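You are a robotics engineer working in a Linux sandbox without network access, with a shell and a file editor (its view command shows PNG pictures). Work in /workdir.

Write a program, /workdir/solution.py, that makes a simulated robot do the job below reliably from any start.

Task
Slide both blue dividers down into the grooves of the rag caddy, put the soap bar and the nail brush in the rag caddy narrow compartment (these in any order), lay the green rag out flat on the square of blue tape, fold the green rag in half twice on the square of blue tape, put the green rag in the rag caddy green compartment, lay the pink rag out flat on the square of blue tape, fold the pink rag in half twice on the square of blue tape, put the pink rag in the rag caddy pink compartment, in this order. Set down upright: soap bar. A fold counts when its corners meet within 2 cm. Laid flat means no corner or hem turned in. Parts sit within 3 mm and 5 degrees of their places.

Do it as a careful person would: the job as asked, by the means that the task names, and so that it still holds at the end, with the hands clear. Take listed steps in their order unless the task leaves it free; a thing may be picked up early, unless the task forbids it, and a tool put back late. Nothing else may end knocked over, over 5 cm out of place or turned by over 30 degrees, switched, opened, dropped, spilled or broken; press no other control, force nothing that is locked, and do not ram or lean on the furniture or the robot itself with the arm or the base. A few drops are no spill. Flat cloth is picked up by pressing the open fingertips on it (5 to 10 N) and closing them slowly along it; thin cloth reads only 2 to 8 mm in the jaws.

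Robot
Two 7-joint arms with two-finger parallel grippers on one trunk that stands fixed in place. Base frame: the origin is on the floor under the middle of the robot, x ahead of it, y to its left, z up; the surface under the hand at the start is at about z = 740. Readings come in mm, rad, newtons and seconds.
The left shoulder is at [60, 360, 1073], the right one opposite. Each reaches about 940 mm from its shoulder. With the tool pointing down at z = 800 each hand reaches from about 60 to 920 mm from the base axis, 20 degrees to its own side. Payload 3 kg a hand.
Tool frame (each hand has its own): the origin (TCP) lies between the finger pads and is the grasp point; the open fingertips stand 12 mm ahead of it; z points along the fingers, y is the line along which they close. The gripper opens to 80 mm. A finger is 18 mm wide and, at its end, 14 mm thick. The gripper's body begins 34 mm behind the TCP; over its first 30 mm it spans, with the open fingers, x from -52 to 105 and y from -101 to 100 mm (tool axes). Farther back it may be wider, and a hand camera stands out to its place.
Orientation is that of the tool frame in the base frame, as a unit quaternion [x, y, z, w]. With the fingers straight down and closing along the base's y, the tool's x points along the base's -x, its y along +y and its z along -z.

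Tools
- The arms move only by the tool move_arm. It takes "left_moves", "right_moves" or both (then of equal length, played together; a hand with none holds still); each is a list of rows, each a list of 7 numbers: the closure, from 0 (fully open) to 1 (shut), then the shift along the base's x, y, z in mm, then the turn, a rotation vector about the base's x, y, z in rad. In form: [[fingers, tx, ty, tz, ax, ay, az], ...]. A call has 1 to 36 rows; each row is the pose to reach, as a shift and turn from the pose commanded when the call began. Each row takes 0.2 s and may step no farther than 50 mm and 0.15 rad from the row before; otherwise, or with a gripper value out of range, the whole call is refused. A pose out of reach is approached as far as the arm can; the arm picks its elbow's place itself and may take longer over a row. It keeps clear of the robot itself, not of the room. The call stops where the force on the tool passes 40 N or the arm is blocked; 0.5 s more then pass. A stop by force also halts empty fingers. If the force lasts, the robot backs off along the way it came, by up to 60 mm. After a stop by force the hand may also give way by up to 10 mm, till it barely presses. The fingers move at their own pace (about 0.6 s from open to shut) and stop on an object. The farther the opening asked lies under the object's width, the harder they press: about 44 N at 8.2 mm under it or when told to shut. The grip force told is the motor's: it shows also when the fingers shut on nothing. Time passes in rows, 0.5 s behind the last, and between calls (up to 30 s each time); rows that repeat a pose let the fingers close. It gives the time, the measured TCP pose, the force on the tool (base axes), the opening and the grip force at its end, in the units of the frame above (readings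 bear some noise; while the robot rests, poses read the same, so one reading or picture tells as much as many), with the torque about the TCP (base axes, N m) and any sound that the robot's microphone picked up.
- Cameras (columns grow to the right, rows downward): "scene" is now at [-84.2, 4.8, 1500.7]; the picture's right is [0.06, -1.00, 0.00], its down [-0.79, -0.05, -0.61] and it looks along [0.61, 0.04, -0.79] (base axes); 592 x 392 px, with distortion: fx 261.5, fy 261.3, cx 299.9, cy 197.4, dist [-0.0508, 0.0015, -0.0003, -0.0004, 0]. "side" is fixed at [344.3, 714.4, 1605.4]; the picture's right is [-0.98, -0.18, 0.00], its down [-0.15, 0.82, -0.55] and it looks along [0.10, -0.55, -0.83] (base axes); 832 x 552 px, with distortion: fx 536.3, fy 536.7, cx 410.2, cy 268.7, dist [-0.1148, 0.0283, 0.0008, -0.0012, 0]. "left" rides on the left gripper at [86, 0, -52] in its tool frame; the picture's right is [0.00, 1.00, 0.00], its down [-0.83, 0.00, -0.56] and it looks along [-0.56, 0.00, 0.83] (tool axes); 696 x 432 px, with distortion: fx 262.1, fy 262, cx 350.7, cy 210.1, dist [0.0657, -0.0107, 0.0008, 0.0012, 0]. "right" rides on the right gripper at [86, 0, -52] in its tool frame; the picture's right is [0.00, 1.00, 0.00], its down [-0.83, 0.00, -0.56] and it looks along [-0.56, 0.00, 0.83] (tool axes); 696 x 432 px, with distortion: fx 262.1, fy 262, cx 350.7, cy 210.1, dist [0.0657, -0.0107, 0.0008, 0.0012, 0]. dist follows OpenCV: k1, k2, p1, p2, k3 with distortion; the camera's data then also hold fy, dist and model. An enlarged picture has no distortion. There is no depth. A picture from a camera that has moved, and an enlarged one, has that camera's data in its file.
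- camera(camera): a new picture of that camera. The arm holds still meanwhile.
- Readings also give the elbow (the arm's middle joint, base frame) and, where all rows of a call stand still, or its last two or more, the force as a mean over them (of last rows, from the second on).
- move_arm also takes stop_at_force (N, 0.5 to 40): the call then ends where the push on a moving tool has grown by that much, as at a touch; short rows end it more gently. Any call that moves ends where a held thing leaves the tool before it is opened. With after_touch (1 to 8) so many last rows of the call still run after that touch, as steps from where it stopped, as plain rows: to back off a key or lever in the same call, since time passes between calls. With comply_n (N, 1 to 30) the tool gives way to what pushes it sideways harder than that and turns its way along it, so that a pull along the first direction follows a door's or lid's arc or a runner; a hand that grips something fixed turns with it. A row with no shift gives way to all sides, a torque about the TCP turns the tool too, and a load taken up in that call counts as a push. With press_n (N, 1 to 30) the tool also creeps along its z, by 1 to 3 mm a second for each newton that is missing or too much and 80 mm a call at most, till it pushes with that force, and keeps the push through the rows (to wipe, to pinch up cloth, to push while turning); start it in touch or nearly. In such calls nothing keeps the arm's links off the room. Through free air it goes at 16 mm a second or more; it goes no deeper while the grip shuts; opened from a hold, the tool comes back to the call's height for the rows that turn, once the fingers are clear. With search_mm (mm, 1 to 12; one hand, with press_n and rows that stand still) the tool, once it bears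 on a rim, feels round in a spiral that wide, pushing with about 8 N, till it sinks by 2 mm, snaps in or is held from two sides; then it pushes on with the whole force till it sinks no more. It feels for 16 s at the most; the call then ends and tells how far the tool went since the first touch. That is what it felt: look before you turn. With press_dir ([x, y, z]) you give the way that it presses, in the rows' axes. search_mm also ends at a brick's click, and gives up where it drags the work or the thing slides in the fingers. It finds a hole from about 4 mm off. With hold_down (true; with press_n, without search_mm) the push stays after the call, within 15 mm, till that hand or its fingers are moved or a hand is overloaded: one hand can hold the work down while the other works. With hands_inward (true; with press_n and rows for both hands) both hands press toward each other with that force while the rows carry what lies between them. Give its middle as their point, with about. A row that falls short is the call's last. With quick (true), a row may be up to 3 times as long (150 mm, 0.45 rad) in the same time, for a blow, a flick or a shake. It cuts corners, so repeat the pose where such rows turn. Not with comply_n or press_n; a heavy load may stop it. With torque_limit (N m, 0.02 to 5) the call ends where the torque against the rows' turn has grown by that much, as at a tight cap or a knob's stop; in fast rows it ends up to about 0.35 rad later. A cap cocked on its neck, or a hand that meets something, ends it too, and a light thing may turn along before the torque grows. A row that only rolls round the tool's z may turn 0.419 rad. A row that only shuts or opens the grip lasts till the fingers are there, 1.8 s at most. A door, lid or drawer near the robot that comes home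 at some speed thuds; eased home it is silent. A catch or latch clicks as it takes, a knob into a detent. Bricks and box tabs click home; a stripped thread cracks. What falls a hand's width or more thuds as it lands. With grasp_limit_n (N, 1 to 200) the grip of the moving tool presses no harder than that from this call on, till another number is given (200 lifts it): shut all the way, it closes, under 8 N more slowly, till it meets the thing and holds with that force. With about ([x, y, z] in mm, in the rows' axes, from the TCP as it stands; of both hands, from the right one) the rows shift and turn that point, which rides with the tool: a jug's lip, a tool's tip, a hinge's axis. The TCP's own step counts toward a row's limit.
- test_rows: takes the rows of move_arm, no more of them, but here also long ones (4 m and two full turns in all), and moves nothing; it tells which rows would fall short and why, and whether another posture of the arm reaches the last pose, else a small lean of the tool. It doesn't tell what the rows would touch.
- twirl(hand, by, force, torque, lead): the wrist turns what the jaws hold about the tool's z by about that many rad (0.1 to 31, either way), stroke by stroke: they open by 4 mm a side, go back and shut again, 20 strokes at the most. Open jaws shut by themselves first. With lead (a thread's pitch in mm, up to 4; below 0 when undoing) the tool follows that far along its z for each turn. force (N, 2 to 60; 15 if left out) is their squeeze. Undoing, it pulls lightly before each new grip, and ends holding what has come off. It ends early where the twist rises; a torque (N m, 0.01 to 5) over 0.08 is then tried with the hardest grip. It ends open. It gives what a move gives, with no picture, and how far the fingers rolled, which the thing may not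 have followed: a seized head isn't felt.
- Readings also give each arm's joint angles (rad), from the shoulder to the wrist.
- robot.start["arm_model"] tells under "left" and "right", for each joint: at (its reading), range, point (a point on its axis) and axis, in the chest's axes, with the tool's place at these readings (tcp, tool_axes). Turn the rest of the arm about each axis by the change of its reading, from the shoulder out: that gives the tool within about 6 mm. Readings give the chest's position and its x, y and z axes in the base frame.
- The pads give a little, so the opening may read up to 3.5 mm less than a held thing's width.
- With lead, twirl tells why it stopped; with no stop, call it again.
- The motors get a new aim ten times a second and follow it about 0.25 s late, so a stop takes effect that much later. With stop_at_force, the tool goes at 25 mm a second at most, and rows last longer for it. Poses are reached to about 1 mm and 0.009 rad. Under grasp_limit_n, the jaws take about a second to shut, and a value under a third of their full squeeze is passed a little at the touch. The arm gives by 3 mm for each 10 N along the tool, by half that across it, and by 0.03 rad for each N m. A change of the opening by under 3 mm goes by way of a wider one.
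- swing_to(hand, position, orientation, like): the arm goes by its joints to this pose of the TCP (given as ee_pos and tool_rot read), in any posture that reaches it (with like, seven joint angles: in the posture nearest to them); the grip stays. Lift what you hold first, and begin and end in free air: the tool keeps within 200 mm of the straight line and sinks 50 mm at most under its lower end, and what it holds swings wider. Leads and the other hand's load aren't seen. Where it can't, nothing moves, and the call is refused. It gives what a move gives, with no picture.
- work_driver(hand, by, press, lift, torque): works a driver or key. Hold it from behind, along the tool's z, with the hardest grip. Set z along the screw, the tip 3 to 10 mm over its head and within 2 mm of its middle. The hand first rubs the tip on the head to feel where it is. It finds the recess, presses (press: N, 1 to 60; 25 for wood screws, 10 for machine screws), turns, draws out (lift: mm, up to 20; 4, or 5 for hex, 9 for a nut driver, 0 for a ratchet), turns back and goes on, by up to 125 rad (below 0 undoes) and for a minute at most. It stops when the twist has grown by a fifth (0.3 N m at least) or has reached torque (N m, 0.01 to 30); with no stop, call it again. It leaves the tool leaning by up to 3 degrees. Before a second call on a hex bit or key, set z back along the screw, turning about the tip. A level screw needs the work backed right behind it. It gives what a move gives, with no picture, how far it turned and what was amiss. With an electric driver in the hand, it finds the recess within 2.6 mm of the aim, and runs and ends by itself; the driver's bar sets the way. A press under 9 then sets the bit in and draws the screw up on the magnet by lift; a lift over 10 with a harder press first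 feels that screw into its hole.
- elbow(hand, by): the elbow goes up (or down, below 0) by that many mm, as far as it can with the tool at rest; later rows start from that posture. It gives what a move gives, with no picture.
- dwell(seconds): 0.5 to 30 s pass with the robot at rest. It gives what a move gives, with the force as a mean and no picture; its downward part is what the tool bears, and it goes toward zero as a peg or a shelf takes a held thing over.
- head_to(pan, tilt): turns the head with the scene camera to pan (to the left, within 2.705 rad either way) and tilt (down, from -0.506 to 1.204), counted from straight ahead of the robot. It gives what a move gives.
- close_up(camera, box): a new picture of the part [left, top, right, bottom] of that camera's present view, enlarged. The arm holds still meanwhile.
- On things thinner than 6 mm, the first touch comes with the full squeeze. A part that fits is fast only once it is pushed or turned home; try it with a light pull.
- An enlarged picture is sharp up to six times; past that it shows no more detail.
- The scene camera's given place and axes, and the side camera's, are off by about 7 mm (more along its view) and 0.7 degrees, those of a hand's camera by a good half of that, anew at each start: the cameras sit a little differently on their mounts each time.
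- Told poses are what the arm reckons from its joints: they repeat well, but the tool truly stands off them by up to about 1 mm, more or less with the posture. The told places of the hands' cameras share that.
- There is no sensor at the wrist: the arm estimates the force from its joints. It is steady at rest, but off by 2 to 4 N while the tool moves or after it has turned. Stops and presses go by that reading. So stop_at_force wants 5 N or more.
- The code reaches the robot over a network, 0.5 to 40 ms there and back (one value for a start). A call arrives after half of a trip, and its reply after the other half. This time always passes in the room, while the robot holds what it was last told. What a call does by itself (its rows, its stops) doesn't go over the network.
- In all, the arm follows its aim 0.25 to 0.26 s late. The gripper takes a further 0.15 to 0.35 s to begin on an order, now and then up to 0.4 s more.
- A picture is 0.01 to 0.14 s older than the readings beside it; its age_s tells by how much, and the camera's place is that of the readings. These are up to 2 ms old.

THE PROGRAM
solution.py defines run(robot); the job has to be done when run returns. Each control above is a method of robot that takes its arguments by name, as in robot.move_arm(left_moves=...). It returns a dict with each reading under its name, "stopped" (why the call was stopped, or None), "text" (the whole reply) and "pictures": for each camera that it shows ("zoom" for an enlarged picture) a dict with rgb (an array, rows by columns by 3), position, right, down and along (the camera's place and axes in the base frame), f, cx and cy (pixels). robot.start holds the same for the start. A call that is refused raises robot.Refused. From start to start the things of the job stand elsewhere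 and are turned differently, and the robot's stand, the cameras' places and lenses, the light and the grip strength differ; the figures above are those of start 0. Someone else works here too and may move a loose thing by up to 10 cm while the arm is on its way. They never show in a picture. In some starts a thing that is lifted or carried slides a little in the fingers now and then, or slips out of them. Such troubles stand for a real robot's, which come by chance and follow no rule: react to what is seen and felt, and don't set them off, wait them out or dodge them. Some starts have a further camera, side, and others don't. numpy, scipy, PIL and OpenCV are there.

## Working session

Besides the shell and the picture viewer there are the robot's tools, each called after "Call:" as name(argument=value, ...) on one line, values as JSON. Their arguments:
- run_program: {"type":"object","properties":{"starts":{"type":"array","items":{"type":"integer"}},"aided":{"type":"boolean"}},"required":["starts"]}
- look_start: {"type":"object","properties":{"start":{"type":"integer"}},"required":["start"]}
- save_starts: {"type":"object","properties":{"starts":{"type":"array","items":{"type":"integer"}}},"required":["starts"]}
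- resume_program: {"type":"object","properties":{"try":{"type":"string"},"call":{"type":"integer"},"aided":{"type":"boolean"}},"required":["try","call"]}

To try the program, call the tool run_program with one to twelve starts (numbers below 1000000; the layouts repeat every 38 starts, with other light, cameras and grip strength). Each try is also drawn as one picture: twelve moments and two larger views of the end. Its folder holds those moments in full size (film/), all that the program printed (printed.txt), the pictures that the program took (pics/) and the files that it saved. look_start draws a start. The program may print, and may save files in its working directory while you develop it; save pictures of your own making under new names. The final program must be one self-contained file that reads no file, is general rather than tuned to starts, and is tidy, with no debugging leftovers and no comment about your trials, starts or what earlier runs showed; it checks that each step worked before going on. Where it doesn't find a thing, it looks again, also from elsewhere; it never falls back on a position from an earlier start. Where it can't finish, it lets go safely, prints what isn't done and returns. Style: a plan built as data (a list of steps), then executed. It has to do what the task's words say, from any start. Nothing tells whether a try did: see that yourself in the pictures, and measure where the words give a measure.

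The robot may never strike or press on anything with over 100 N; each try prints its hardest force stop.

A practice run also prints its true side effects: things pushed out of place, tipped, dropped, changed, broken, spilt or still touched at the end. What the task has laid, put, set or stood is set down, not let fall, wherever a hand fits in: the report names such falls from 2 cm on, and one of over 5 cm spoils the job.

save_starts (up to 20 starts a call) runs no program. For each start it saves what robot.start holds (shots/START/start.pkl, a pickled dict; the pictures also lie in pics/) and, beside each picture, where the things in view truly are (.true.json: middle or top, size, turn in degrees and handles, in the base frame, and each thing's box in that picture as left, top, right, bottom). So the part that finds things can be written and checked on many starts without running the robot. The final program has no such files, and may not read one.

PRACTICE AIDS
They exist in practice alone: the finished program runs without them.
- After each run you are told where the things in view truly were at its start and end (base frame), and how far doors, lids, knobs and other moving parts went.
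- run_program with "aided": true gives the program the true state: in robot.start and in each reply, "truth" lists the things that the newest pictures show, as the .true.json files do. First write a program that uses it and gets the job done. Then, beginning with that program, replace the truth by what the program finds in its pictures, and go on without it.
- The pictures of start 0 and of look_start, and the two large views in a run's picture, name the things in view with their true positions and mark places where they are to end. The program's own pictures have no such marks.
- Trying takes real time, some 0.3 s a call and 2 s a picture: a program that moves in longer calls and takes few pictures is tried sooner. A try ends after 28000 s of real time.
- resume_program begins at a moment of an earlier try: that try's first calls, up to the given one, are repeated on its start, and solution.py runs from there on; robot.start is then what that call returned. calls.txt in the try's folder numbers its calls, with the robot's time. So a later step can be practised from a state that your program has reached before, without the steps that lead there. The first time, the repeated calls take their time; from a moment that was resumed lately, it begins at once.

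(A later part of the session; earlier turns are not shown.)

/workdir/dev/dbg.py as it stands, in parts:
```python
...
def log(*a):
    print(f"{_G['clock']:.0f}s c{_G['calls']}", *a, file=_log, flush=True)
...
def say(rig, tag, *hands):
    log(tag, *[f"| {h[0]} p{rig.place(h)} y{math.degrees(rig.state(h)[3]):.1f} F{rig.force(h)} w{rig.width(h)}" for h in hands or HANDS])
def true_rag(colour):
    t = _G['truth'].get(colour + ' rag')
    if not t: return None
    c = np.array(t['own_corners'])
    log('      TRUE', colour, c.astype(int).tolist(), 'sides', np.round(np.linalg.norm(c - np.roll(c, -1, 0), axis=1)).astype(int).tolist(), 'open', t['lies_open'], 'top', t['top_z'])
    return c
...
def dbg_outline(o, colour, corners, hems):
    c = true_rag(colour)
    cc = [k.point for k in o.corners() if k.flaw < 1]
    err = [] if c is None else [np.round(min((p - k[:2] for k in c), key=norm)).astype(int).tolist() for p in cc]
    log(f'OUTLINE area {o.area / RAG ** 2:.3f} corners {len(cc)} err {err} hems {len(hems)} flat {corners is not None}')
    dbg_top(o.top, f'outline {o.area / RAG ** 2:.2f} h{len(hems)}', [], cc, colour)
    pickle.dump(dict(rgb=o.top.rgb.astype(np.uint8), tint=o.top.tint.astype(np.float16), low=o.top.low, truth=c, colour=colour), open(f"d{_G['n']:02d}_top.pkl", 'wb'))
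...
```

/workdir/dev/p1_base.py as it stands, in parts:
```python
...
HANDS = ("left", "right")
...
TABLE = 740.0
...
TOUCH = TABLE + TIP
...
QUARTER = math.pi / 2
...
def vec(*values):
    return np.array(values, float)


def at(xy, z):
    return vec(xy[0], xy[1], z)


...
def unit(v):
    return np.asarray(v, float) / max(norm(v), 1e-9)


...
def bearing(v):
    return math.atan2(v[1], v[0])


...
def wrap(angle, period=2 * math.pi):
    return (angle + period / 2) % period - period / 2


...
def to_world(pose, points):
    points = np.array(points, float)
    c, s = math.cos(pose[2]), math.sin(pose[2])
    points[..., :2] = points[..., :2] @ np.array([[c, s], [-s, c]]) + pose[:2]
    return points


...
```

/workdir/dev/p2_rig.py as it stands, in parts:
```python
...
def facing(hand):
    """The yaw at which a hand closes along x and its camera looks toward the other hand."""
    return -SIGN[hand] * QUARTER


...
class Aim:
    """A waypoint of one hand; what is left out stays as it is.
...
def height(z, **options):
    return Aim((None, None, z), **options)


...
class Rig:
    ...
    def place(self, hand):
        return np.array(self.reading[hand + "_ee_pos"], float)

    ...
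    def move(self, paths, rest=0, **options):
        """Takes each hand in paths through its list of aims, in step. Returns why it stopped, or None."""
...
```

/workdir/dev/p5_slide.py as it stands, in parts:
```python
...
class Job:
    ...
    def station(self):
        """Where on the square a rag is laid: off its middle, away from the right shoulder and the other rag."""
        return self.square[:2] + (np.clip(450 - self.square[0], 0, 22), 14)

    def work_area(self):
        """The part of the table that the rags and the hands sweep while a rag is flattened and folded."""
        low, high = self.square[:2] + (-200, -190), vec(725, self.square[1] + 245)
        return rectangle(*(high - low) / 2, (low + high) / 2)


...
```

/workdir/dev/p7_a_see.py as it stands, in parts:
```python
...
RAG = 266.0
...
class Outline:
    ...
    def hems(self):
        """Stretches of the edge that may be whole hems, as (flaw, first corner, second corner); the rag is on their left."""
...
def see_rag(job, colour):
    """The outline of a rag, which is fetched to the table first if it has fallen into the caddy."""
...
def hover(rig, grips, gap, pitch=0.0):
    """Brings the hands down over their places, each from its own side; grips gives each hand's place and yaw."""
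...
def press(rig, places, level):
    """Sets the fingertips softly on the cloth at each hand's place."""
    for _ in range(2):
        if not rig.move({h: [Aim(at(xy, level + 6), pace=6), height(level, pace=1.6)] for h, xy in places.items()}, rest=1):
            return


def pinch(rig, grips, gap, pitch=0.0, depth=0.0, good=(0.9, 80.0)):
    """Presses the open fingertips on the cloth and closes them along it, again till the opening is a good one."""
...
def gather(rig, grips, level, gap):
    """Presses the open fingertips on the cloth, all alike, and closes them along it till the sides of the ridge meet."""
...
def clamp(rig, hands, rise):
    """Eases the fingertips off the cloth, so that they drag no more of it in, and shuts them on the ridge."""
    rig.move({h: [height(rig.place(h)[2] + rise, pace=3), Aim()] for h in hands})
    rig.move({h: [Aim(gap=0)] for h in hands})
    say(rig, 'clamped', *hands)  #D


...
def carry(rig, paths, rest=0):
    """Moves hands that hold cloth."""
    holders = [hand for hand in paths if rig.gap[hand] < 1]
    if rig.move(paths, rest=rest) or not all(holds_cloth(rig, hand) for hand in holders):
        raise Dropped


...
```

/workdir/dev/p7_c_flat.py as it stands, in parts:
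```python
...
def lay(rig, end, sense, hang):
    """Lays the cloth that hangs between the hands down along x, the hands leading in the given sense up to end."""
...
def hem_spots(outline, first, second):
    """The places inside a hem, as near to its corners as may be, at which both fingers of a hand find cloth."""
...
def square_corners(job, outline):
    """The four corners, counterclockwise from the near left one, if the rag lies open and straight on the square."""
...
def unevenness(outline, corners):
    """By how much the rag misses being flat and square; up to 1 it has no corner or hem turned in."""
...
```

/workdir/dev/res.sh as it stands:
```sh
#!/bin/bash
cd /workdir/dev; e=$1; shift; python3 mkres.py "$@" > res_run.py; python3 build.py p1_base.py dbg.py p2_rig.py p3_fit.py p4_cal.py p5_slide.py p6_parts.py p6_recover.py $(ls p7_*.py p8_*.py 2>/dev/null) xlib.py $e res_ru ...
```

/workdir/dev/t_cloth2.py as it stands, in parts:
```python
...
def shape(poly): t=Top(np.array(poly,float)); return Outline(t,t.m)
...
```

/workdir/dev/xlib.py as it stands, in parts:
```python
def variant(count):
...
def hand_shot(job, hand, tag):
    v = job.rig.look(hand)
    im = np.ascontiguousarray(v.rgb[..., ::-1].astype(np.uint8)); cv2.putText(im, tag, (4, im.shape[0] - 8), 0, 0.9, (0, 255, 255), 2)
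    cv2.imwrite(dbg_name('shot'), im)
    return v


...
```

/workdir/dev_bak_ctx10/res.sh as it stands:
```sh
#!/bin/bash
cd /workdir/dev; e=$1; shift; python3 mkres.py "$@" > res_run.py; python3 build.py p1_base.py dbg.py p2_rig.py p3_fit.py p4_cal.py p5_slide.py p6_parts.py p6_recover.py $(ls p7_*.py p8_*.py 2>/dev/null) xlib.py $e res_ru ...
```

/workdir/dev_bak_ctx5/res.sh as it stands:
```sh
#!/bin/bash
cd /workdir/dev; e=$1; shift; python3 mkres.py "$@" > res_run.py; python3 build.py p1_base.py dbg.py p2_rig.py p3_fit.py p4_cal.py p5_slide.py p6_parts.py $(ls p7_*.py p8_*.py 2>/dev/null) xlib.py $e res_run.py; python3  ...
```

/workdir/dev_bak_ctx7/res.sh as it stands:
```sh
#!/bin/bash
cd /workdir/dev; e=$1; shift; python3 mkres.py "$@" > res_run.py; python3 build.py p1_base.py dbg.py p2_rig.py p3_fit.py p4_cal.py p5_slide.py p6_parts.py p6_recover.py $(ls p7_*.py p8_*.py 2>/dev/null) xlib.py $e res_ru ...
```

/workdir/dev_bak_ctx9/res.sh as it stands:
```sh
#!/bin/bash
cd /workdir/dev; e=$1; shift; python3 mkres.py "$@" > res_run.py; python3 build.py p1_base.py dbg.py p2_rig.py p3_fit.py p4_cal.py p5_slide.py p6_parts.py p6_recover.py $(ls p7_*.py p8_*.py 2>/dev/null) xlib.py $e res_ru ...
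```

```bash
cd /workdir/dev; sed -n 140,300p p2_rig.py; python3 tr2.py 043 2>/dev/null | cut -c1-260 | head -70
```

```text
    def __init__(self, robot):
        self.robot = robot
        self.reading = robot.start
        self.arms = {hand: Arm(robot.start, hand) for hand in HANDS}
        self.wall = -540.0
        self.gap = {hand: self.width(hand) for hand in HANDS}
        self.fix = {camera: np.zeros(6) for camera in HANDS + ("scene",)}
        self.wood, self.wide = {}, {}
        for camera in self.fix:
            if camera not in robot.start["pictures"]: continue  #D
            self.wide[camera] = View(robot.start["pictures"][camera], camera, self.fix[camera])
            self.wood[camera] = self.wide[camera].wood = wood_tint(self.wide[camera])

    def place(self, hand):
        return np.array(self.reading[hand + "_ee_pos"], float)

    def tool(self, hand):
        return frame(self.place(hand), Rotation.from_quat(self.reading[hand + "_tool_rot"]).as_matrix())

    def force(self, hand):
        return np.array(self.reading[hand + "_contact_force"], float)

    def twist(self, hand):
        """The torque that tells how much harder one fingertip bears on the table than the other."""
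        return np.array(self.reading[hand + "_torque"][:2], float) @ heading(self.state(hand)[3])

    def width(self, hand):
        return float(self.reading[hand + "_width"])

    def joints(self, hand):
        return np.array(self.reading[hand + "_joint angles"], float)

    def state(self, hand):
        """Place, yaw, pitch, roll and gap; the last joint tells which way round the yaw has gone."""
        yaw, pitch, roll = angles_of(self.tool(hand)[:3, :3])
        rough = bearing(self.place(hand)[:2] - SHOULDER[hand]) + SIGN[hand] * self.joints(hand)[6]
        return np.r_[self.place(hand), rough + wrap(yaw - rough), pitch, roll, self.gap[hand]]

    def call(self, control, **arguments):
        reply = getattr(self.robot, control)(**arguments)
        if "left_ee_pos" in reply:
            self.reading = reply
        dbg_reply(self, control, reply)  #D
        return reply

    def clear_rows(self, hand, track):
        """How many rows of a track the arm can follow before its elbow strays. Raises the elbow first if that may help."""
        arm = self.arms[hand]
        for raised in (False, True):
            joints = self.joints(hand)
            for count, state in enumerate(track):
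                joints = arm.follow(joints, frame(state[:3], attitude(*state[3:6])))
                if arm.strays(joints, self.wall):
                    break
            else:
                return len(track)
            log('   strays', hand, count, 'of', len(track), arm.elbow(joints), joints.round(2).tolist(), 'now', arm.elbow(self.joints(hand))[1].round())  #D
            if raised or abs(arm.elbow(self.joints(hand))[1]) < 20:
                return max(count, 3)
            self.call("elbow", hand=hand, by=300)

    def move(self, paths, rest=0, **options):
        """Takes each hand in paths through its list of aims, in step. Returns why it stopped, or None."""
        tracks = {hand: [self.state(hand)] for hand in paths}
        for index in range(max(len(path) for path in paths.values())):
            aims = {hand: path[index] if index < len(path) else Aim() for hand, path in paths.items()}
            changes = {hand: aim.after(tracks[hand][-1]) - tracks[hand][-1] for hand, aim in aims.items()}
            gentle = any(aim.gentle for aim in aims.values())
            steps = max(max(norm(c[:3]) / aims[h].pace, (norm(c[3:5]) + abs(c[5])) / 0.14) for h, c in changes.items())
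            count = max(math.ceil(steps * (1.9 if gentle else 1)), *(aim.rows for aim in aims.values()))
            shares = np.arange(1, count + 1) / count
            if gentle:
                shares = shares ** 3 * (10 - 15 * shares + 6 * shares ** 2)
            for hand, track in tracks.items():
                track += list(track[-1] + shares[:, None] * changes[hand])
        for track in tracks.values():
            track += [track[-1]] * rest
        while any(len(track) > 1 for track in tracks.values()):
            count, rows = min(self.clear_rows(hand, track[1:37]) for hand, track in tracks.items()), {}
            for hand, track in tracks.items():
                origin, part = track[0], track[1:count + 1]
                del track[:len(part)]
                rows[hand + "_moves"] = [
                    [float(np.clip(1 - s[6] / 80, 0, 1)), *(s[:3] - origin[:3]).tolist(),
                     *rotvec_of(attitude(*s[3:6]) @ attitude(*origin[3:6]).T).tolist()] for s in part]
                self.gap[hand] = part[-1][6]
            stopped = self.call("move_arm", **rows, **options)["stopped"]
            if stopped:
                return stopped
        return None

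    def go(self, hand, *aims, **options):
        return self.move({hand: list(aims)}, **options)

    def aim_at(self, hand, tool, **options):
        """The aim that brings the tool to a frame, by the shorter way round."""
        yaw, pitch, roll = angles_of(tool[:3, :3])
        return Aim(tool[:3, 3], easy_yaw(hand, tool[:3, 3], yaw, 2 * math.pi), pitch, roll, **options)

    def travel(self, hand, xy, z, yaw, pitch=0.0, roll=0.0, gap=None, pace=48.0):
        """Rises clear of the things on the table, crosses over and comes down at the place."""
        start = self.place(hand)
        level = max(z, min(start[2], TRAVEL + 60), TRAVEL if norm(start[:2] - xy[:2]) > 30 else 0)
        aims = [height(level, pace=pace)] if start[2] < level - 20 and start[2] < TRAVEL else []
        middle = (start[:2] + xy[:2]) / 2
        if reach_of(hand, middle) < NEAREST and norm(start[:2] - xy[:2]) > 150:
            aims.append(Aim(at(within_reach(hand, middle), level), pace=pace))
        aims.append(Aim(at(xy, level), yaw, pitch, roll, gap, pace))
        if level > z:
            aims.append(height(z, pace=pace))
        return self.go(hand, *aims, rest=1)

    def park(self, *hands):
        """Raises the hands out of the scene camera's way and brings strayed elbows back."""
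        spots = {hand: parking(hand) for hand in hands or HANDS}
        away = [hand for hand, spot in spots.items() if norm(self.place(hand) - spot) > 15]
        if away:
            self.move({h: [Aim(at(eased(h, self.place(h)), max(self.place(h)[2], TRAVEL))),
                           Aim(at(eased(h, self.place(h)[:2] + (0, SIGN[h] * 70)), max(self.place(h)[2], TRAVEL + 60))),
                           Aim(spots[h], 0, 0, 0)] for h in away})
        for hand in away:
            if np.abs(self.joints(hand) - AT_EASE).max() > 0.45:
                try:
                    self.call("swing_to", hand=hand, position=spots[hand].tolist(), orientation=[0, 1, 0, 0], like=AT_EASE)
                except self.robot.Refused:
                    pass

    def look(self, camera):
        picture = self.call("camera", camera=camera)["pictures"][camera]
        self.wide[camera] = View(picture, camera, self.fix[camera], self.wood[camera])
        return self.wide[camera]

    def zoom(self, camera, points):
        """A close-up that takes in the points. A hand's camera must have had a look from its present pose."""
        wide = self.wide[camera]
        wide.correct(self.fix[camera])
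        pixels = wide.project(points).reshape(-1, 2)
        low, high = pixels.min(axis=0), pixels.max(axis=0)
        half = wide.size / 2 * np.clip(np.max((high - low + 4) / wide.size), 1 / 6, 1)
        middle = np.clip((low + high) / 2, half, wide.size - half)
        box = [int(v) for v in np.r_[np.floor(middle - half), np.floor(middle + half)]]
        picture = self.call("close_up", camera=camera, box=box)["pictures"]["zoom"]
        return View(picture, camera, self.fix[camera], self.wood[camera])

    def overview(self, low, high):
        """The scene camera's close-up of a part of the table."""
        low, high = np.asarray(low, float), np.asarray(high, float)
        return self.zoom("scene", box_corners(at((high - low) / 2, 15), at((low + high) / 2, TABLE + 15)))
## 043_start38  STOPc92 STOPc109
  [179s lay green out flat] |c131 26c4h0 L272 t(18,106,179) L332 t(64,66,87) |c193 58c2h3 R-1 |c207 96c4h4 d350/372u4.2@2 |c214 92c4h4 R1 |c228 92c4h4 R-1 |c242 94c4h3 d348/363u6.4@2 |c248 90c4h4 d347/365u5.1@2 |c255 97c4h4 d368/373u1.9@2 |c261 99c4h4 R1 |c275
  [879s fold green in half] box(129.8 270.0 0.486)
  [907s fold green in half again] F1[-7. -2. 0.][7. 1. 0.] FOLD2c493=24.6 box(143.7 144.1 fill 0.935) SETBACKc493
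  [964s lay green out flat] |c503 28c2h0 L177 t(18,62,77) L336 t(65,92,102) |c563 71c2h2 R-1 |c577 98c4h4 d374/377u0.6@1
  [1109s fold green in half] box(135.9 282.9 0.499) F1[ 7. 17. 6.][-21. 17. 2.] SETBACKc589
  [1140s lay green out flat] |c599 50c1h2 R-1 |c616 56c3h2 R1 |c630 95c3h4 R-1 |c644 98c4h4 d361/371u2.2@4 |c650 100c4h4 d370/378u1.6@5 |c656 100c4h4 d373/376u0.6@2
  [1267s fold green in half] box(129.0 271.9 0.482)
  [1294s fold green in half again] F1[8. 2. 3.][6. 1. 5.] FOLD2c686=29.6 box(141.3 151.9 fill 0.897) SETBACKc686
  [1341s lay green out flat] |c696 28c2h0 L269 t(21,32,139) L250 t(59,65,217)
## 043_start39  STOPc69 STOPc84 STOPc93 STOPc102 STOPc115 STOPc139 STOPc184
  [332s lay green out flat] |c205 24c2h0 L284 t(19,75,114) L341 t(63,96,114) |c266 68c2h2 R-1 |c280 92c4h4 R1 |c294 93c4h4 R-1 |c309 81c4h2 L334 tX L336 t(63,125,128) |c367 58c3h2 R-1 |c381 99c4h4 d369/377u1.6@5 |c387 100c4h4 d376/377u0.4@0
  [721s fold green in half] box(132.7 271.6 0.488)
  [749s fold green in half again] F1[18. 6.1 5. ][5. 3. 6.] FOLD2c417=43.6 box(146.2 153.9 fill 0.879) SETBACKc417
  [804s lay green out flat] |c427 26c3h0 L286 t(27,65,188) L320 t(62,76,82) |c488 60c4h2 R-1 |c502 99c4h4 d370/376u1.1@5 |c508 100c4h4 d375/376u0.7@1
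  [966s fold green in half] box(132.0 268.0 0.49)
  [994s fold green in half again] F1[6. 2. 0.][ 6. -1. 1.] FOLD2c535=27.7 box(141.3 145.8 fill 0.941)
  [1032s put green in its compart] FOLD2c541=27.7 box(141.5 145.8 fill 0.939) STOWEDc550=115.4 SETBACKc550
  [1072s lay green out flat] STOPc583 |c596 29c2h0 L225 t(24,47,171) L321 t(69,139,162) |c656 62c2h0 L316 t(31,87,119) L317 t(22,94,133) L318 t(41,68,87) |c741 57c2h1 L329 t(18,95,136)
## 043_start40  STOPc62 DROPc62 STOPc101 DROPc125 STOPc146 STOPc160 STOPc174 STOPc191
  [372s lay green out flat] |c212 26c3h0 L280 t(25,61,118) L336 t(82,86,100) |c273 63c3h2 R-1 |c288 93c4h4 d344/374u5.5@5 |c299 92c4h4 R1 |c313 85c4h4 R-1 |c328 96c3h4 d360/370u2.6@2 |c334 98c4h4 d366/380u2.5@5 |c342 99c4h4 d375/377u0.7@0
  [669s fold green in half] box(130.7 271.7 0.49)
  [698s fold green in half again] F1[10.1 4.8 0. ][-1.9 7. 1. ] FOLD2c369=42.5 box(146.9 157.4 fill 0.864) SETBACKc369
  [742s lay green out flat] |c379 26c3h0 L254 t(84,88,246) L249 t(36,42,173) L244 t(54,67,200) L240 t(43,67,185) L293 t(72,89,139) |c516 75c3h3 R-1 STOPc527 |c530 92c4h4 d356/365u4.3@2 |c536 91c4h4 d356/375u3.6@5 |c543 97c4h4 d372/374u1.4@1 |c553 97c4h4 d373/3
  [1183s fold green in half] box(133.7 270.5 0.496)
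  [1210s fold green in half again] F1[6.9 5.1 1. ][7. 1.1 1. ] FOLD2c638=31.8 box(143.1 147.3 fill 0.898) SETBACKc638
  [1257s lay green out flat] |c648 25c2h0 L249 t(30,34,139) L241 t(101,102,255) L249 tX L246 t(20,23,124)
## 043_start42  STOPc121
  [228s lay green out flat] |c141 29c4h1 L269 t(26,71,147) L324 t(53,69,123) |c201 67c3h2 R-1 |c215 100c4h4 d369/376u1.2@5 |c221 101c4h4 d375/377u0.6@0
  [414s fold green in half] box(131.3 268.0 0.489)
  [439s fold green in half again] F1[5. 5. 8.][4. 2. 1.] FOLD2c252=18.2 box(137.7 142.0 fill 0.945)
  [489s put green in its compart] FOLD2c258=18.2 box(137.5 142.1 fill 0.946) FOLD2c267=21.6 box(138.9 142.4 fill 0.94) STOWEDc276=26.0
  [537s lay pink out flat] |c281 42c3h0 L323 t(25,123,141) L333 t(63,88,92) |c342 39c2h1 L329 t(26,98,130) L335 t(72,75,118) |c404 34c0h1 L306 t(26,98,120) L322 t(66,76,83) |c464 35c2h1 L304 t(25,90,123) L335 tX L334 t(62,73,77) |c551 34c2h1 L326 t(34,79,107) 
  [1431s fold pink in half]
## 043_start43  STOPc69 STOPc97 STOPc106 STOPc115 STOPc128 STOPc134 STOPc137 STOPc140 STOPc145 STOPc148 STOPc151 STOPc156 STOPc159 STOPc162 STOPc167 STOPc170 STOPc173 STOPc195 STOPc196 STOPc248 STOPc258 STOPc267 DROPc271 STOPc291 STOPc301 STOPc310 STOPc319 STO
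  [1016s lay green out flat] |c504 22c4h0 L269 t(22,31,156) L333 t(41,72,108) |c565 46c3h2 R-1 |c580 90c4h4 R1 |c594 98c4h4 R-1 |c608 94c4h4 R1 |c622 97c4h4 R-1 |c636 80c4h2 L322 t(22,99,137) L328 t(57,67,137) |c696 72c3h3 R-1
## 043_start45  STOPc68 STOPc101 STOPc118
  [211s lay green out flat] |c139 26c2h0 L285 t(29,73,146) L326 t(60,118,139) |c200 64c1h1 R-1 STOPc205 |c215 87c3h3 R1 |c229 87c3h3 R-1 |c244 86c4h3 R1 |c258 82c3h2 L311 t(22,96,126) L337 t(73,75,112) |c318 69c2h2 R-1 |c332 100c3h4 d367/378u2.0@5 |c338 101c3h
  [712s fold green in half] box(131.6 269.5 0.483)
  [739s fold green in half again] F1[6. 2. 2.][ 2. -3. 0.] FOLD2c404=24.2 box(144.2 146.5 fill 0.926) SETBACKc404
  [794s lay green out flat] |c414 28c2h0 L182 t(64,95,100) L250 t(19,36,138) L259 t(79,85,226) L251 t(20,70,171) L327 t(76,101,102) |c552 61c5h2 R-1 |c566 90c4h4 R1 |c580 93c3h4 R-1 |c594 80c1h2 L323 t(14,73,128) L327 t(68,74,118) |c654 69c2h2 R-1 |c672 94c3h4
  [1441s fold green in half]
## 043_start47  STOPc71
  [219s lay green out flat] |c146 25c3h0 L270 t(25,67,144) L334 t(85,90,109) |c207 74c3h2 R-1 |c222 92c4h3 R1 |c236 83c4h3 R-1 |c250 80c3h2 L298 tX L295 t(36,74,114) L313 t(24,62,164) L334 t(46,75,81) |c359 56c3h2 R-1 |c375 94c4h4 d361/369u3.0@2 |c381 99c4h4 d
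  [730s fold green in half] box(133.2 271.6 0.493)
  [757s fold green in half again] F1[ 5. -1. 1.][10. -2.9 1. ] FOLD2c425=35.4 box(139.2 144.3 fill 0.937)
  [789s put green in its compart] FOLD2c432=35.4 box(138.8 143.4 fill 0.941) FOLD2c441=33.7 box(136.0 144.9 fill 0.924) STOWEDc450=25.0
  [838s lay pink out flat] |c455 34c3h0 DROPc459 |c470 35c3h0 L377 t(62,65,143) |c518 63c2h2 R-1 DROPc519 |c530 63c3h2 R-1 |c545 90c3h4 d347/358u4.9@2 |c551 90c4h4 d352/364u3.5@4 |c557 99c4h4 R-1 |c572 81c4h2 R1 |c586 100c4h4 R-1 |c600 92c4h3 R1 |c614 87c4h3 R
## 043_start48  STOPc72 STOPc105 STOPc122
  [230s lay green out flat] |c142 28c3h0 L281 t(25,84,167) L354 t(68,76,79) |c203 58c3h2 R-1 STOPc214 |c218 85c2h4 R1 |c232 96c4h4 R-1 |c246 98c4h4 d367/373u1.4@4 STOPc248 |c254 99c4h4 d372/374u0.7@0
  [484s fold green in half] box(131.0 270.8 0.491)
  [510s fold green in half again] F1[ 6. -3. 4.][-9. 3. 0.] FOLD2c304=31.8 box(145.5 147.1 fill 0.916) SETBACKc304
  [583s lay green out flat] |c314 28c2h0 L150 t(57,62,69) L133 t(21,37,64) DROPc371 |c386 22c2h0 L150 t(11,14,22) L132 t(123,129,134) L137 t(13,18,27) L273 tX L338 t(86,87,98) |c522 37c2h2 L312 t(21,102,126) L327 t(63,64,81) |c583 68c3h2 R-1 |c598 91c2h2 d342/
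## 043_start50  STOPc104 STOPc121
  [212s lay green out flat] |c142 25c3h0 L277 t(22,73,167) L333 t(55,63,152) |c202 53c2h3 R-1 |c216 90c4h4 d353/363u6.1@2 |c222 97c4h4 d370/372u2.3@2 |c228 98c4h4 d370/377u1.4@2 |c234 99c4h4 d372/376u1.1@2
  [421s fold green in half] box(132.9 272.1 0.49)
  [448s fold green in half again] F1[ 6. -5. 2.][-11. 5.1 3. ] FOLD2c261=38.4 box(142.2 146.8 fill 0.899) SETBACKc261
  [493s lay green out flat] |c271 27c1h0 L329 t(20,112,146) L333 t(54,69,95) |c331 42c1h1 L330 t(18,106,119) L331 t(76,81,99) |c392 42c1h1 L314 t(18,110,141) L339 t(67,76,88) |c453 62c1h2 R-1 |c468 93c2h6 R1 |c483 97c3h6 R1 |c497 92c3h6 R-1 |c511 92c3h4 d348/3
## 043_start52  STOPc81 DROPc81 DROPc100 STOPc121 STOPc135 STOPc149 STOPc166
  [307s lay green out flat] |c187 26c2h0 L285 t(22,53,144) L335 t(53,65,94) |c249 61c3h2 R-1 |c263 88c4h3 R1 |c277 98c4h4 R-1 |c291 80c3h2 R1 |c305 97c4h4 R-1 |c319 81c3h2 L336 t(76,104,129) |c354 58c3h2 R-1 |c369 97c4h4 R1 |c383 100c4h4 R-1 |c397 100c4h4 d373
  [774s fold green in half] box(130.6 269.9 0.488)
  [802s fold green in half again] F1[6. 2. 0.][7. 0.9 2. ] FOLD2c425=21.2 box(143.8 148.0 fill 0.904) SETBACKc425
  [847s lay green out flat] |c435 28c3h0 L262 t(25,65,153) L333 t(69,88,91) |c495 40c0h2 L310 t(23,158,159) L329 t(66,84,119) |c556 60c2h3 R-1 |c573 94c4h4 d354/377u4.1@5 |c580 100c4h4 d376/377u0.7@0
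  [1123s fold green in half] box(132.7 272.0 0.493)
  [1152s fold green in half again] F1[ 4. -1. 1.][-9. 1. 0.] FOLD2c605=23.8 box(140.2 141.6 fill 0.953)
  [1191s put green in its compart] FOLD2c612=23.8 box(140.5 141.5 fill 0.956) STOWEDc621=24.1
  [1225s lay pink out flat] |c626 38c2h0 L265 t(21,109,112) L323 tX L326 t(65,98,107) |c715 64c2h2 R-1 |c732 90c4h3 d343/373u6.7@2 |c738 87c3h4 R1
## 043_start55  STOPc86 STOPc95 STOPc104 STOPc117 STOPc141 STOPc151 STOPc160 STOPc169 STOPc182 STOPc207 STOPc217 STOPc226 STOPc235 STOPc248 STOPc272 STOPc282 STOPc291 STOPc300 STOPc327
  [655s lay green out flat] |c366 25c2h0 L288 t(35,116,118) L338 t(55,74,79) |c428 62c2h2 R-1 |c442 92c4h3 R1 |c456 95c4h4 R-1 |c471 92c4h3 d342/369u6.7@2 |c478 91c4h4 d351/365u5.0@2 |c484 98c4h4 R1 |c498 94c4h4 R-1 |c513 82c4h2 L337 t(77,82,115) |c548 62c3h3 
  [1112s fold green in half] box(130.1 269.9 0.488)
```

```bash
cd /workdir/dev; cat > x2.py <<'EOF'
def relay2(job, colour, outline, sense, gap, depth, close, wide, tag):
    global HEM_DEPTH
    rig = job.rig
    HEM_DEPTH = depth
    corners = [max(outline.corners(), key=lambda corner: corner.point @ way) for way in ((-1, 1), (-1, -1), (1, -1), (1, 1))]
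    first, second = (corners[0], corners[1]) if sense < 0 else (corners[2], corners[3])
    slant = wrap(bearing(sense * (second.point - first.point)) - QUARTER)
    grips = {h: (xy, facing(h) + slant) for h, xy in zip(HANDS, hem_spots(outline, first, second)[::-sense])}
    hem = (first.point, second.point)
    if close is None:
        pinch(rig, grips, gap)
    else:
        hover(rig, grips, gap); gather(rig, grips, TOUCH - 0.5, close); clamp(rig, HANDS, 2.5)
    hand_shot(job, 'left', tag + ' pinch')
    left, right = (grips[hand][0] for hand in HANDS)
    across = unit(left - right)
    middle = right + across * ((np.mean(hem, axis=0) - right) @ across)
    offsets = {h: vec(0, (grips[h][0] - middle) @ across) for h in HANDS}
    x, y = job.station()
    start = np.r_[middle, wrap(bearing(across) - QUARTER)]
    goal = vec(x + 130, y, 0) if sense < 0 else vec(470, max(y, -70), 0)
    shares = ((0.0, 50, 20), (0.25, 150, 35), (0.5, 240, 40), (0.75, 295, 40), (1.0, 305, 40))
    poses = [(start + share * (goal - start), dz, pace) for share, dz, pace in shares]
    carry(rig, {h: [Aim(at(to_world(p, offsets[h]), TABLE + dz), facing(h) + p[2], pace=pace) for p, dz, pace in poses] for h in HANDS}, rest=3)
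    down = x - RAG / 2 + HEM_DEPTH + 31 if sense < 0 else 660
    lay(rig, down + 12 * sense, sense, RAG - depth + 10)
    hand_shot(job, 'left', 'laid')
    rig.move({h: [Aim((down, None, TOUCH + 7), pace=6)] for h in HANDS})
    press(rig, {h: rig.place(h)[:2] for h in HANDS}, TOUCH)
    say(rig, 'down'); hand_shot(job, 'left', 'pressed')
    if wide is None:
        rig.move({h: [Aim((down + 16 * sense, None, None), gap=32, rows=4)] for h in HANDS}, rest=1)
        hand_shot(job, 'left', 'opened')
        rig.move({h: [Aim((down + 31 * sense, None, None), pace=4)] for h in HANDS}, rest=1)
    else:
        rig.move({h: [Aim(gap=wide)] for h in HANDS})
        hand_shot(job, 'left', 'opened')
    say(rig, 'opened')
    rig.move({h: [height(rig.place(h)[2] + 30, pace=15)] for h in HANDS})
    hand_shot(job, 'left', 'lifted')
    job.rags[colour] = job.work_area()
    outline = see_rag(job, colour); corners = square_corners(job, outline)
    log('RESULT', tag); dbg_outline(outline, colour, corners, outline.hems())
    if corners: unevenness(outline, corners)
    return outline


def exp(job, tag):
    colour = 'green'
    job.rags[colour] = job.work_area(); outline = see_rag(job, colour); true_rag(colour)
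    v = variant(4); log('variant', v)
    a = [(32, 26, None, None, 'A'), (40, 40, 13, 46, 'B'), (40, 27, 13, 46, 'C'), (32, 26, None, 50, 'D')][v]
    outline = relay2(job, colour, outline, 1, *a)
    outline = relay2(job, colour, outline, -1, *a)
EOF
echo 0 > counter; ./res.sh x2.py 036:2:158
```

```text
3250 lines
```

Call:
resume_program(try="036_start2", call=158, aided=true)

```text
start 2: the program ran to its end; ended at 379 s after 40 calls; force stops 0; side effects: none; picture: runs/100_start2/film.png
truly, at the start (base frame, mm): rag caddy middle [420.0, 228.0, 760.0], turned 179.0 degrees; divider middle [660.0, -221.0, 769.0], turned 40.0 degrees; divider middle [631.0, -188.0, 769.0], turned 40.0 degrees; soap bar middle [747.0, -119.0, 764.0], turned 130.0 degrees; rag caddy narrow compartment top [417.0, 54.0, 746.0], turned 179.0 degrees; nail brush middle [796.0, -77.0, 764.0], turned 130.0 degrees; green rag middle [353.0, -435.0, 758.0], its own corners [[291.0, -530.0, 741.0], [336.0, -447.0, 741.0], [355.0, -308.0, 741.0], [341.0, -489.0, 771.0]], 27% lying open; square of blue tape top [440.0, -140.0, 740.0], turned -90.0 degrees; rag caddy green compartment top [422.0, 337.0, 746.0], turned 179.0 degrees; pink rag middle [575.0, -434.0, 759.0], its own corners [[623.0, -445.0, 741.0], [584.0, -342.0, 750.0], [528.0, -341.0, 741.0], [549.0, -554.0, 741.0]], 34% lying open; rag caddy pink compartment top [419.0, 163.0, 746.0], turned 179.0 degrees; divider board middle [695.0, -163.0, 750.0], turned 40.0 degrees
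truly, at the end (base frame, mm): rag caddy middle [459.0, 327.0, 760.0], turned 179.0 degrees; divider middle [799.0, -360.0, 769.0], turned 41.0 degrees; divider middle [771.0, -327.0, 769.0], turned 41.0 degrees; soap bar middle [887.0, -258.0, 764.0], turned 131.0 degrees; rag caddy narrow compartment top [457.0, 154.0, 746.0], turned 179.0 degrees; nail brush middle [935.0, -216.0, 764.0], turned 131.0 degrees; green rag middle [450.0, -126.0, 742.0], its own corners [[582.0, 7.0, 741.0], [319.0, 7.0, 741.0], [318.0, -257.0, 741.0], [581.0, -256.0, 742.0]], 99% lying open; square of blue tape top [440.0, -140.0, 740.0], turned -90.0 degrees; rag caddy green compartment top [460.0, 436.0, 746.0], turned 179.0 degrees; pink rag middle [575.0, -434.0, 759.0], its own corners [[623.0, -445.0, 741.0], [584.0, -342.0, 750.0], [528.0, -341.0, 741.0], [549.0, -554.0, 741.0]], 34% lying open; rag caddy pink compartment top [458.0, 263.0, 746.0], turned 179.0 degrees
```

Call:
resume_program(try="036_start2", call=158, aided=true)

```text
start 2: the program ran to its end; ended at 396 s after 45 calls; force stops 1, the hardest at 40 N; side effects: none; picture: runs/101_start2/film.png
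truly, at the start (base frame, mm): rag caddy middle [420.0, 228.0, 760.0], turned 179.0 degrees; divider middle [660.0, -221.0, 769.0], turned 40.0 degrees; divider middle [631.0, -188.0, 769.0], turned 40.0 degrees; soap bar middle [747.0, -119.0, 764.0], turned 130.0 degrees; rag caddy narrow compartment top [417.0, 54.0, 746.0], turned 179.0 degrees; nail brush middle [796.0, -77.0, 764.0], turned 130.0 degrees; green rag middle [353.0, -435.0, 758.0], its own corners [[291.0, -530.0, 741.0], [336.0, -447.0, 741.0], [355.0, -308.0, 741.0], [341.0, -489.0, 771.0]], 27% lying open; square of blue tape top [440.0, -140.0, 740.0], turned -90.0 degrees; rag caddy green compartment top [422.0, 337.0, 746.0], turned 179.0 degrees; pink rag middle [575.0, -434.0, 759.0], its own corners [[623.0, -445.0, 741.0], [584.0, -342.0, 750.0], [528.0, -341.0, 741.0], [549.0, -554.0, 741.0]], 34% lying open; rag caddy pink compartment top [419.0, 163.0, 746.0], turned 179.0 degrees; divider board middle [695.0, -163.0, 750.0], turned 40.0 degrees
truly, at the end (base frame, mm): rag caddy middle [459.0, 327.0, 760.0], turned 179.0 degrees; divider middle [799.0, -360.0, 769.0], turned 41.0 degrees; divider middle [771.0, -327.0, 769.0], turned 41.0 degrees; soap bar middle [887.0, -258.0, 764.0], turned 131.0 degrees; rag caddy narrow compartment top [457.0, 154.0, 746.0], turned 179.0 degrees; nail brush middle [935.0, -216.0, 764.0], turned 131.0 degrees; green rag middle [465.0, -125.0, 744.0], its own corners [[589.0, 5.0, 741.0], [369.0, 5.0, 743.0], [345.0, -250.0, 741.0], [581.0, -260.0, 741.0]], 86% lying open; square of blue tape top [440.0, -140.0, 740.0], turned -90.0 degrees; rag caddy green compartment top [460.0, 436.0, 746.0], turned 179.0 degrees; pink rag middle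 [575.0, -434.0, 759.0], its own corners [[623.0, -445.0, 741.0], [584.0, -342.0, 750.0], [528.0, -341.0, 741.0], [549.0, -554.0, 741.0]], 34% lying open; rag caddy pink compartment top [458.0, 263.0, 746.0], turned 179.0 degrees
```

```bash
cd /workdir/runs; for r in 100 101; do grep -E "variant|TRUE|RESULT|OUTLINE|diagonals|Trace|Error|STOP|down|opened" ${r}_*/log.txt | cut -c1-200; done; cd ../dev; python3 - <<'EOF'
import glob,cv2,numpy as np,re,sys
open('t_g.py','w').write('''import glob,cv2,numpy as np,re,sys
w=int(sys.argv[1]); cols=int(sys.argv[2]); ims=[]
for r in sys.argv[3:]:
    fs=sorted([f for p in ('shot','outline','pack','strip') for f in glob.glob(f'/workdir/runs/{r}_start*/d*_{p}.jpg')],key=lambda f:int(re.search(r'/d(\\d+)_',f)[1]))
    for f in fs:
        im=cv2.imread(f)
        if im.shape[1]==696:
            lab=im[-36:,:200].copy(); im=np.ascontiguousarray(im[::-1,::-1][40:330,170:530]); im[-36:,:200]=lab
        ims.append(cv2.resize(im,(w,int(w*0.8)),interpolation=cv2.INTER_AREA))
    while len(ims)%cols: ims.append(ims[0]*0)
cv2.imwrite('/tmp/m.png',np.vstack([np.hstack(ims[i:i+cols]) for i in range(0,len(ims),cols)]))
''')
EOF
python3 t_g.py 300 6 100 101
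```

```text
0s c2       TRUE green [[574, 9, 742], [307, 9, 741], [309, -256, 741], [573, -256, 746]] sides [267, 265, 264, 265] open 1.0 top 746.0
0s c2 variant 0
339s c12 down | l p[660.7  46.8 754.3] y-89.9 F[0.3 0.7 3.9] w3.0 | r p[ 661.2 -185.5  754.5] y89.7 F[1.4 1.  6. ] w2.3
342s c16 opened | l p[691.3  47.  754.3] y-89.9 F[-2.2 -2.   6.2] w31.7 | r p[ 690.3 -185.3  754.1] y89.7 F[-0.7 -0.6  3.1] w31.9
350s c22 RESULT A
350s c22       TRUE green [[716, 61, 741], [451, 59, 741], [454, -205, 741], [712, -197, 741]] sides [265, 264, 258, 258] open 0.99 top 751.0
350s c22 OUTLINE area 0.971 corners 4 err [[1, 0], [-1, 4], [0, 0], [-2, 0]] hems 4 flat False
370s c32 down | l p[373.9 -11.4 753.9] y-90.1 F[-2.8 -0.1 14.7] w2.5 | r p[ 374.6 -239.   754.6] y89.9 F[ 1.  -1.4 -1.2] w2.5
374s c36 opened | l p[343.4 -10.3 754.2] y-90.0 F[ 2.5 -1.7  7.3] w31.5 | r p[ 342.5 -239.   753.9] y90.0 F[ 1.4 -2.7  7.7] w31.9
379s c40 RESULT A
379s c40       TRUE green [[582, 7, 741], [319, 7, 741], [318, -257, 741], [581, -256, 742]] sides [263, 264, 263, 263] open 0.99 top 747.0
379s c40 OUTLINE area 0.988 corners 4 err [[1, 1], [-1, 4], [0, 1], [0, 0]] hems 4 flat True
379s c40 diagonals 367.8 372.3 measures [0.4 0.4 0.9 0.4 1.2 0.8]
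0s c2       TRUE green [[574, 9, 742], [307, 9, 741], [309, -256, 741], [573, -256, 746]] sides [267, 265, 264, 265] open 1.0 top 746.0
0s c2 variant 1
344s c15 down | l p[660.3  46.7 755.1] y-90.2 F[-1.3 -0.1  7.2] w2.9 | r p[ 660.8 -185.9  754.9] y90.0 F[-1.8 -1.9  4.9] w2.5
346s c18 opened | l p[660.3  46.7 755.5] y-90.2 F[-1.   0.6  1.1] w46.0 | r p[ 660.8 -185.8  755.3] y90.0 F[ 1.4 -2.3  0.8] w46.4
355s c24 RESULT B
355s c24       TRUE green [[681, 62, 741], [460, 62, 741], [460, -201, 741], [682, -202, 741]] sides [221, 263, 222, 264] open 0.86 top 762.0
355s c24 OUTLINE area 0.888 corners 4 err [[2, 0], [14, -4], [13, 2], [-4, 0]] hems 4 flat False
386s c37    STOP in row 6 (right hand): the force on the tool passed its limit at 40
387s c38 down | l p[389.6  -9.  754.6] y-89.8 F[-1.7  2.4 12.2] w2.7 | r p[ 388.1 -240.3  754.1] y90.2 F[ 3.  -0.7  1.2] w2.3
389s c41 opened | l p[389.   -9.3 755.5] y-89.8 F[2.4 1.5 1.6] w45.8 | r p[ 387.7 -240.   753.7] y90.2 F[-1.6 -0.9 15.9] w45.4
396s c45 RESULT B
396s c45       TRUE green [[589, 5, 741], [369, 5, 743], [345, -250, 741], [581, -260, 741]] sides [220, 256, 236, 265] open 0.86 top 764.0
396s c45 OUTLINE area 0.847 corners 4 err [[0, 2], [0, -1], [0, 1], [-13, 3]] hems 3 flat False
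```

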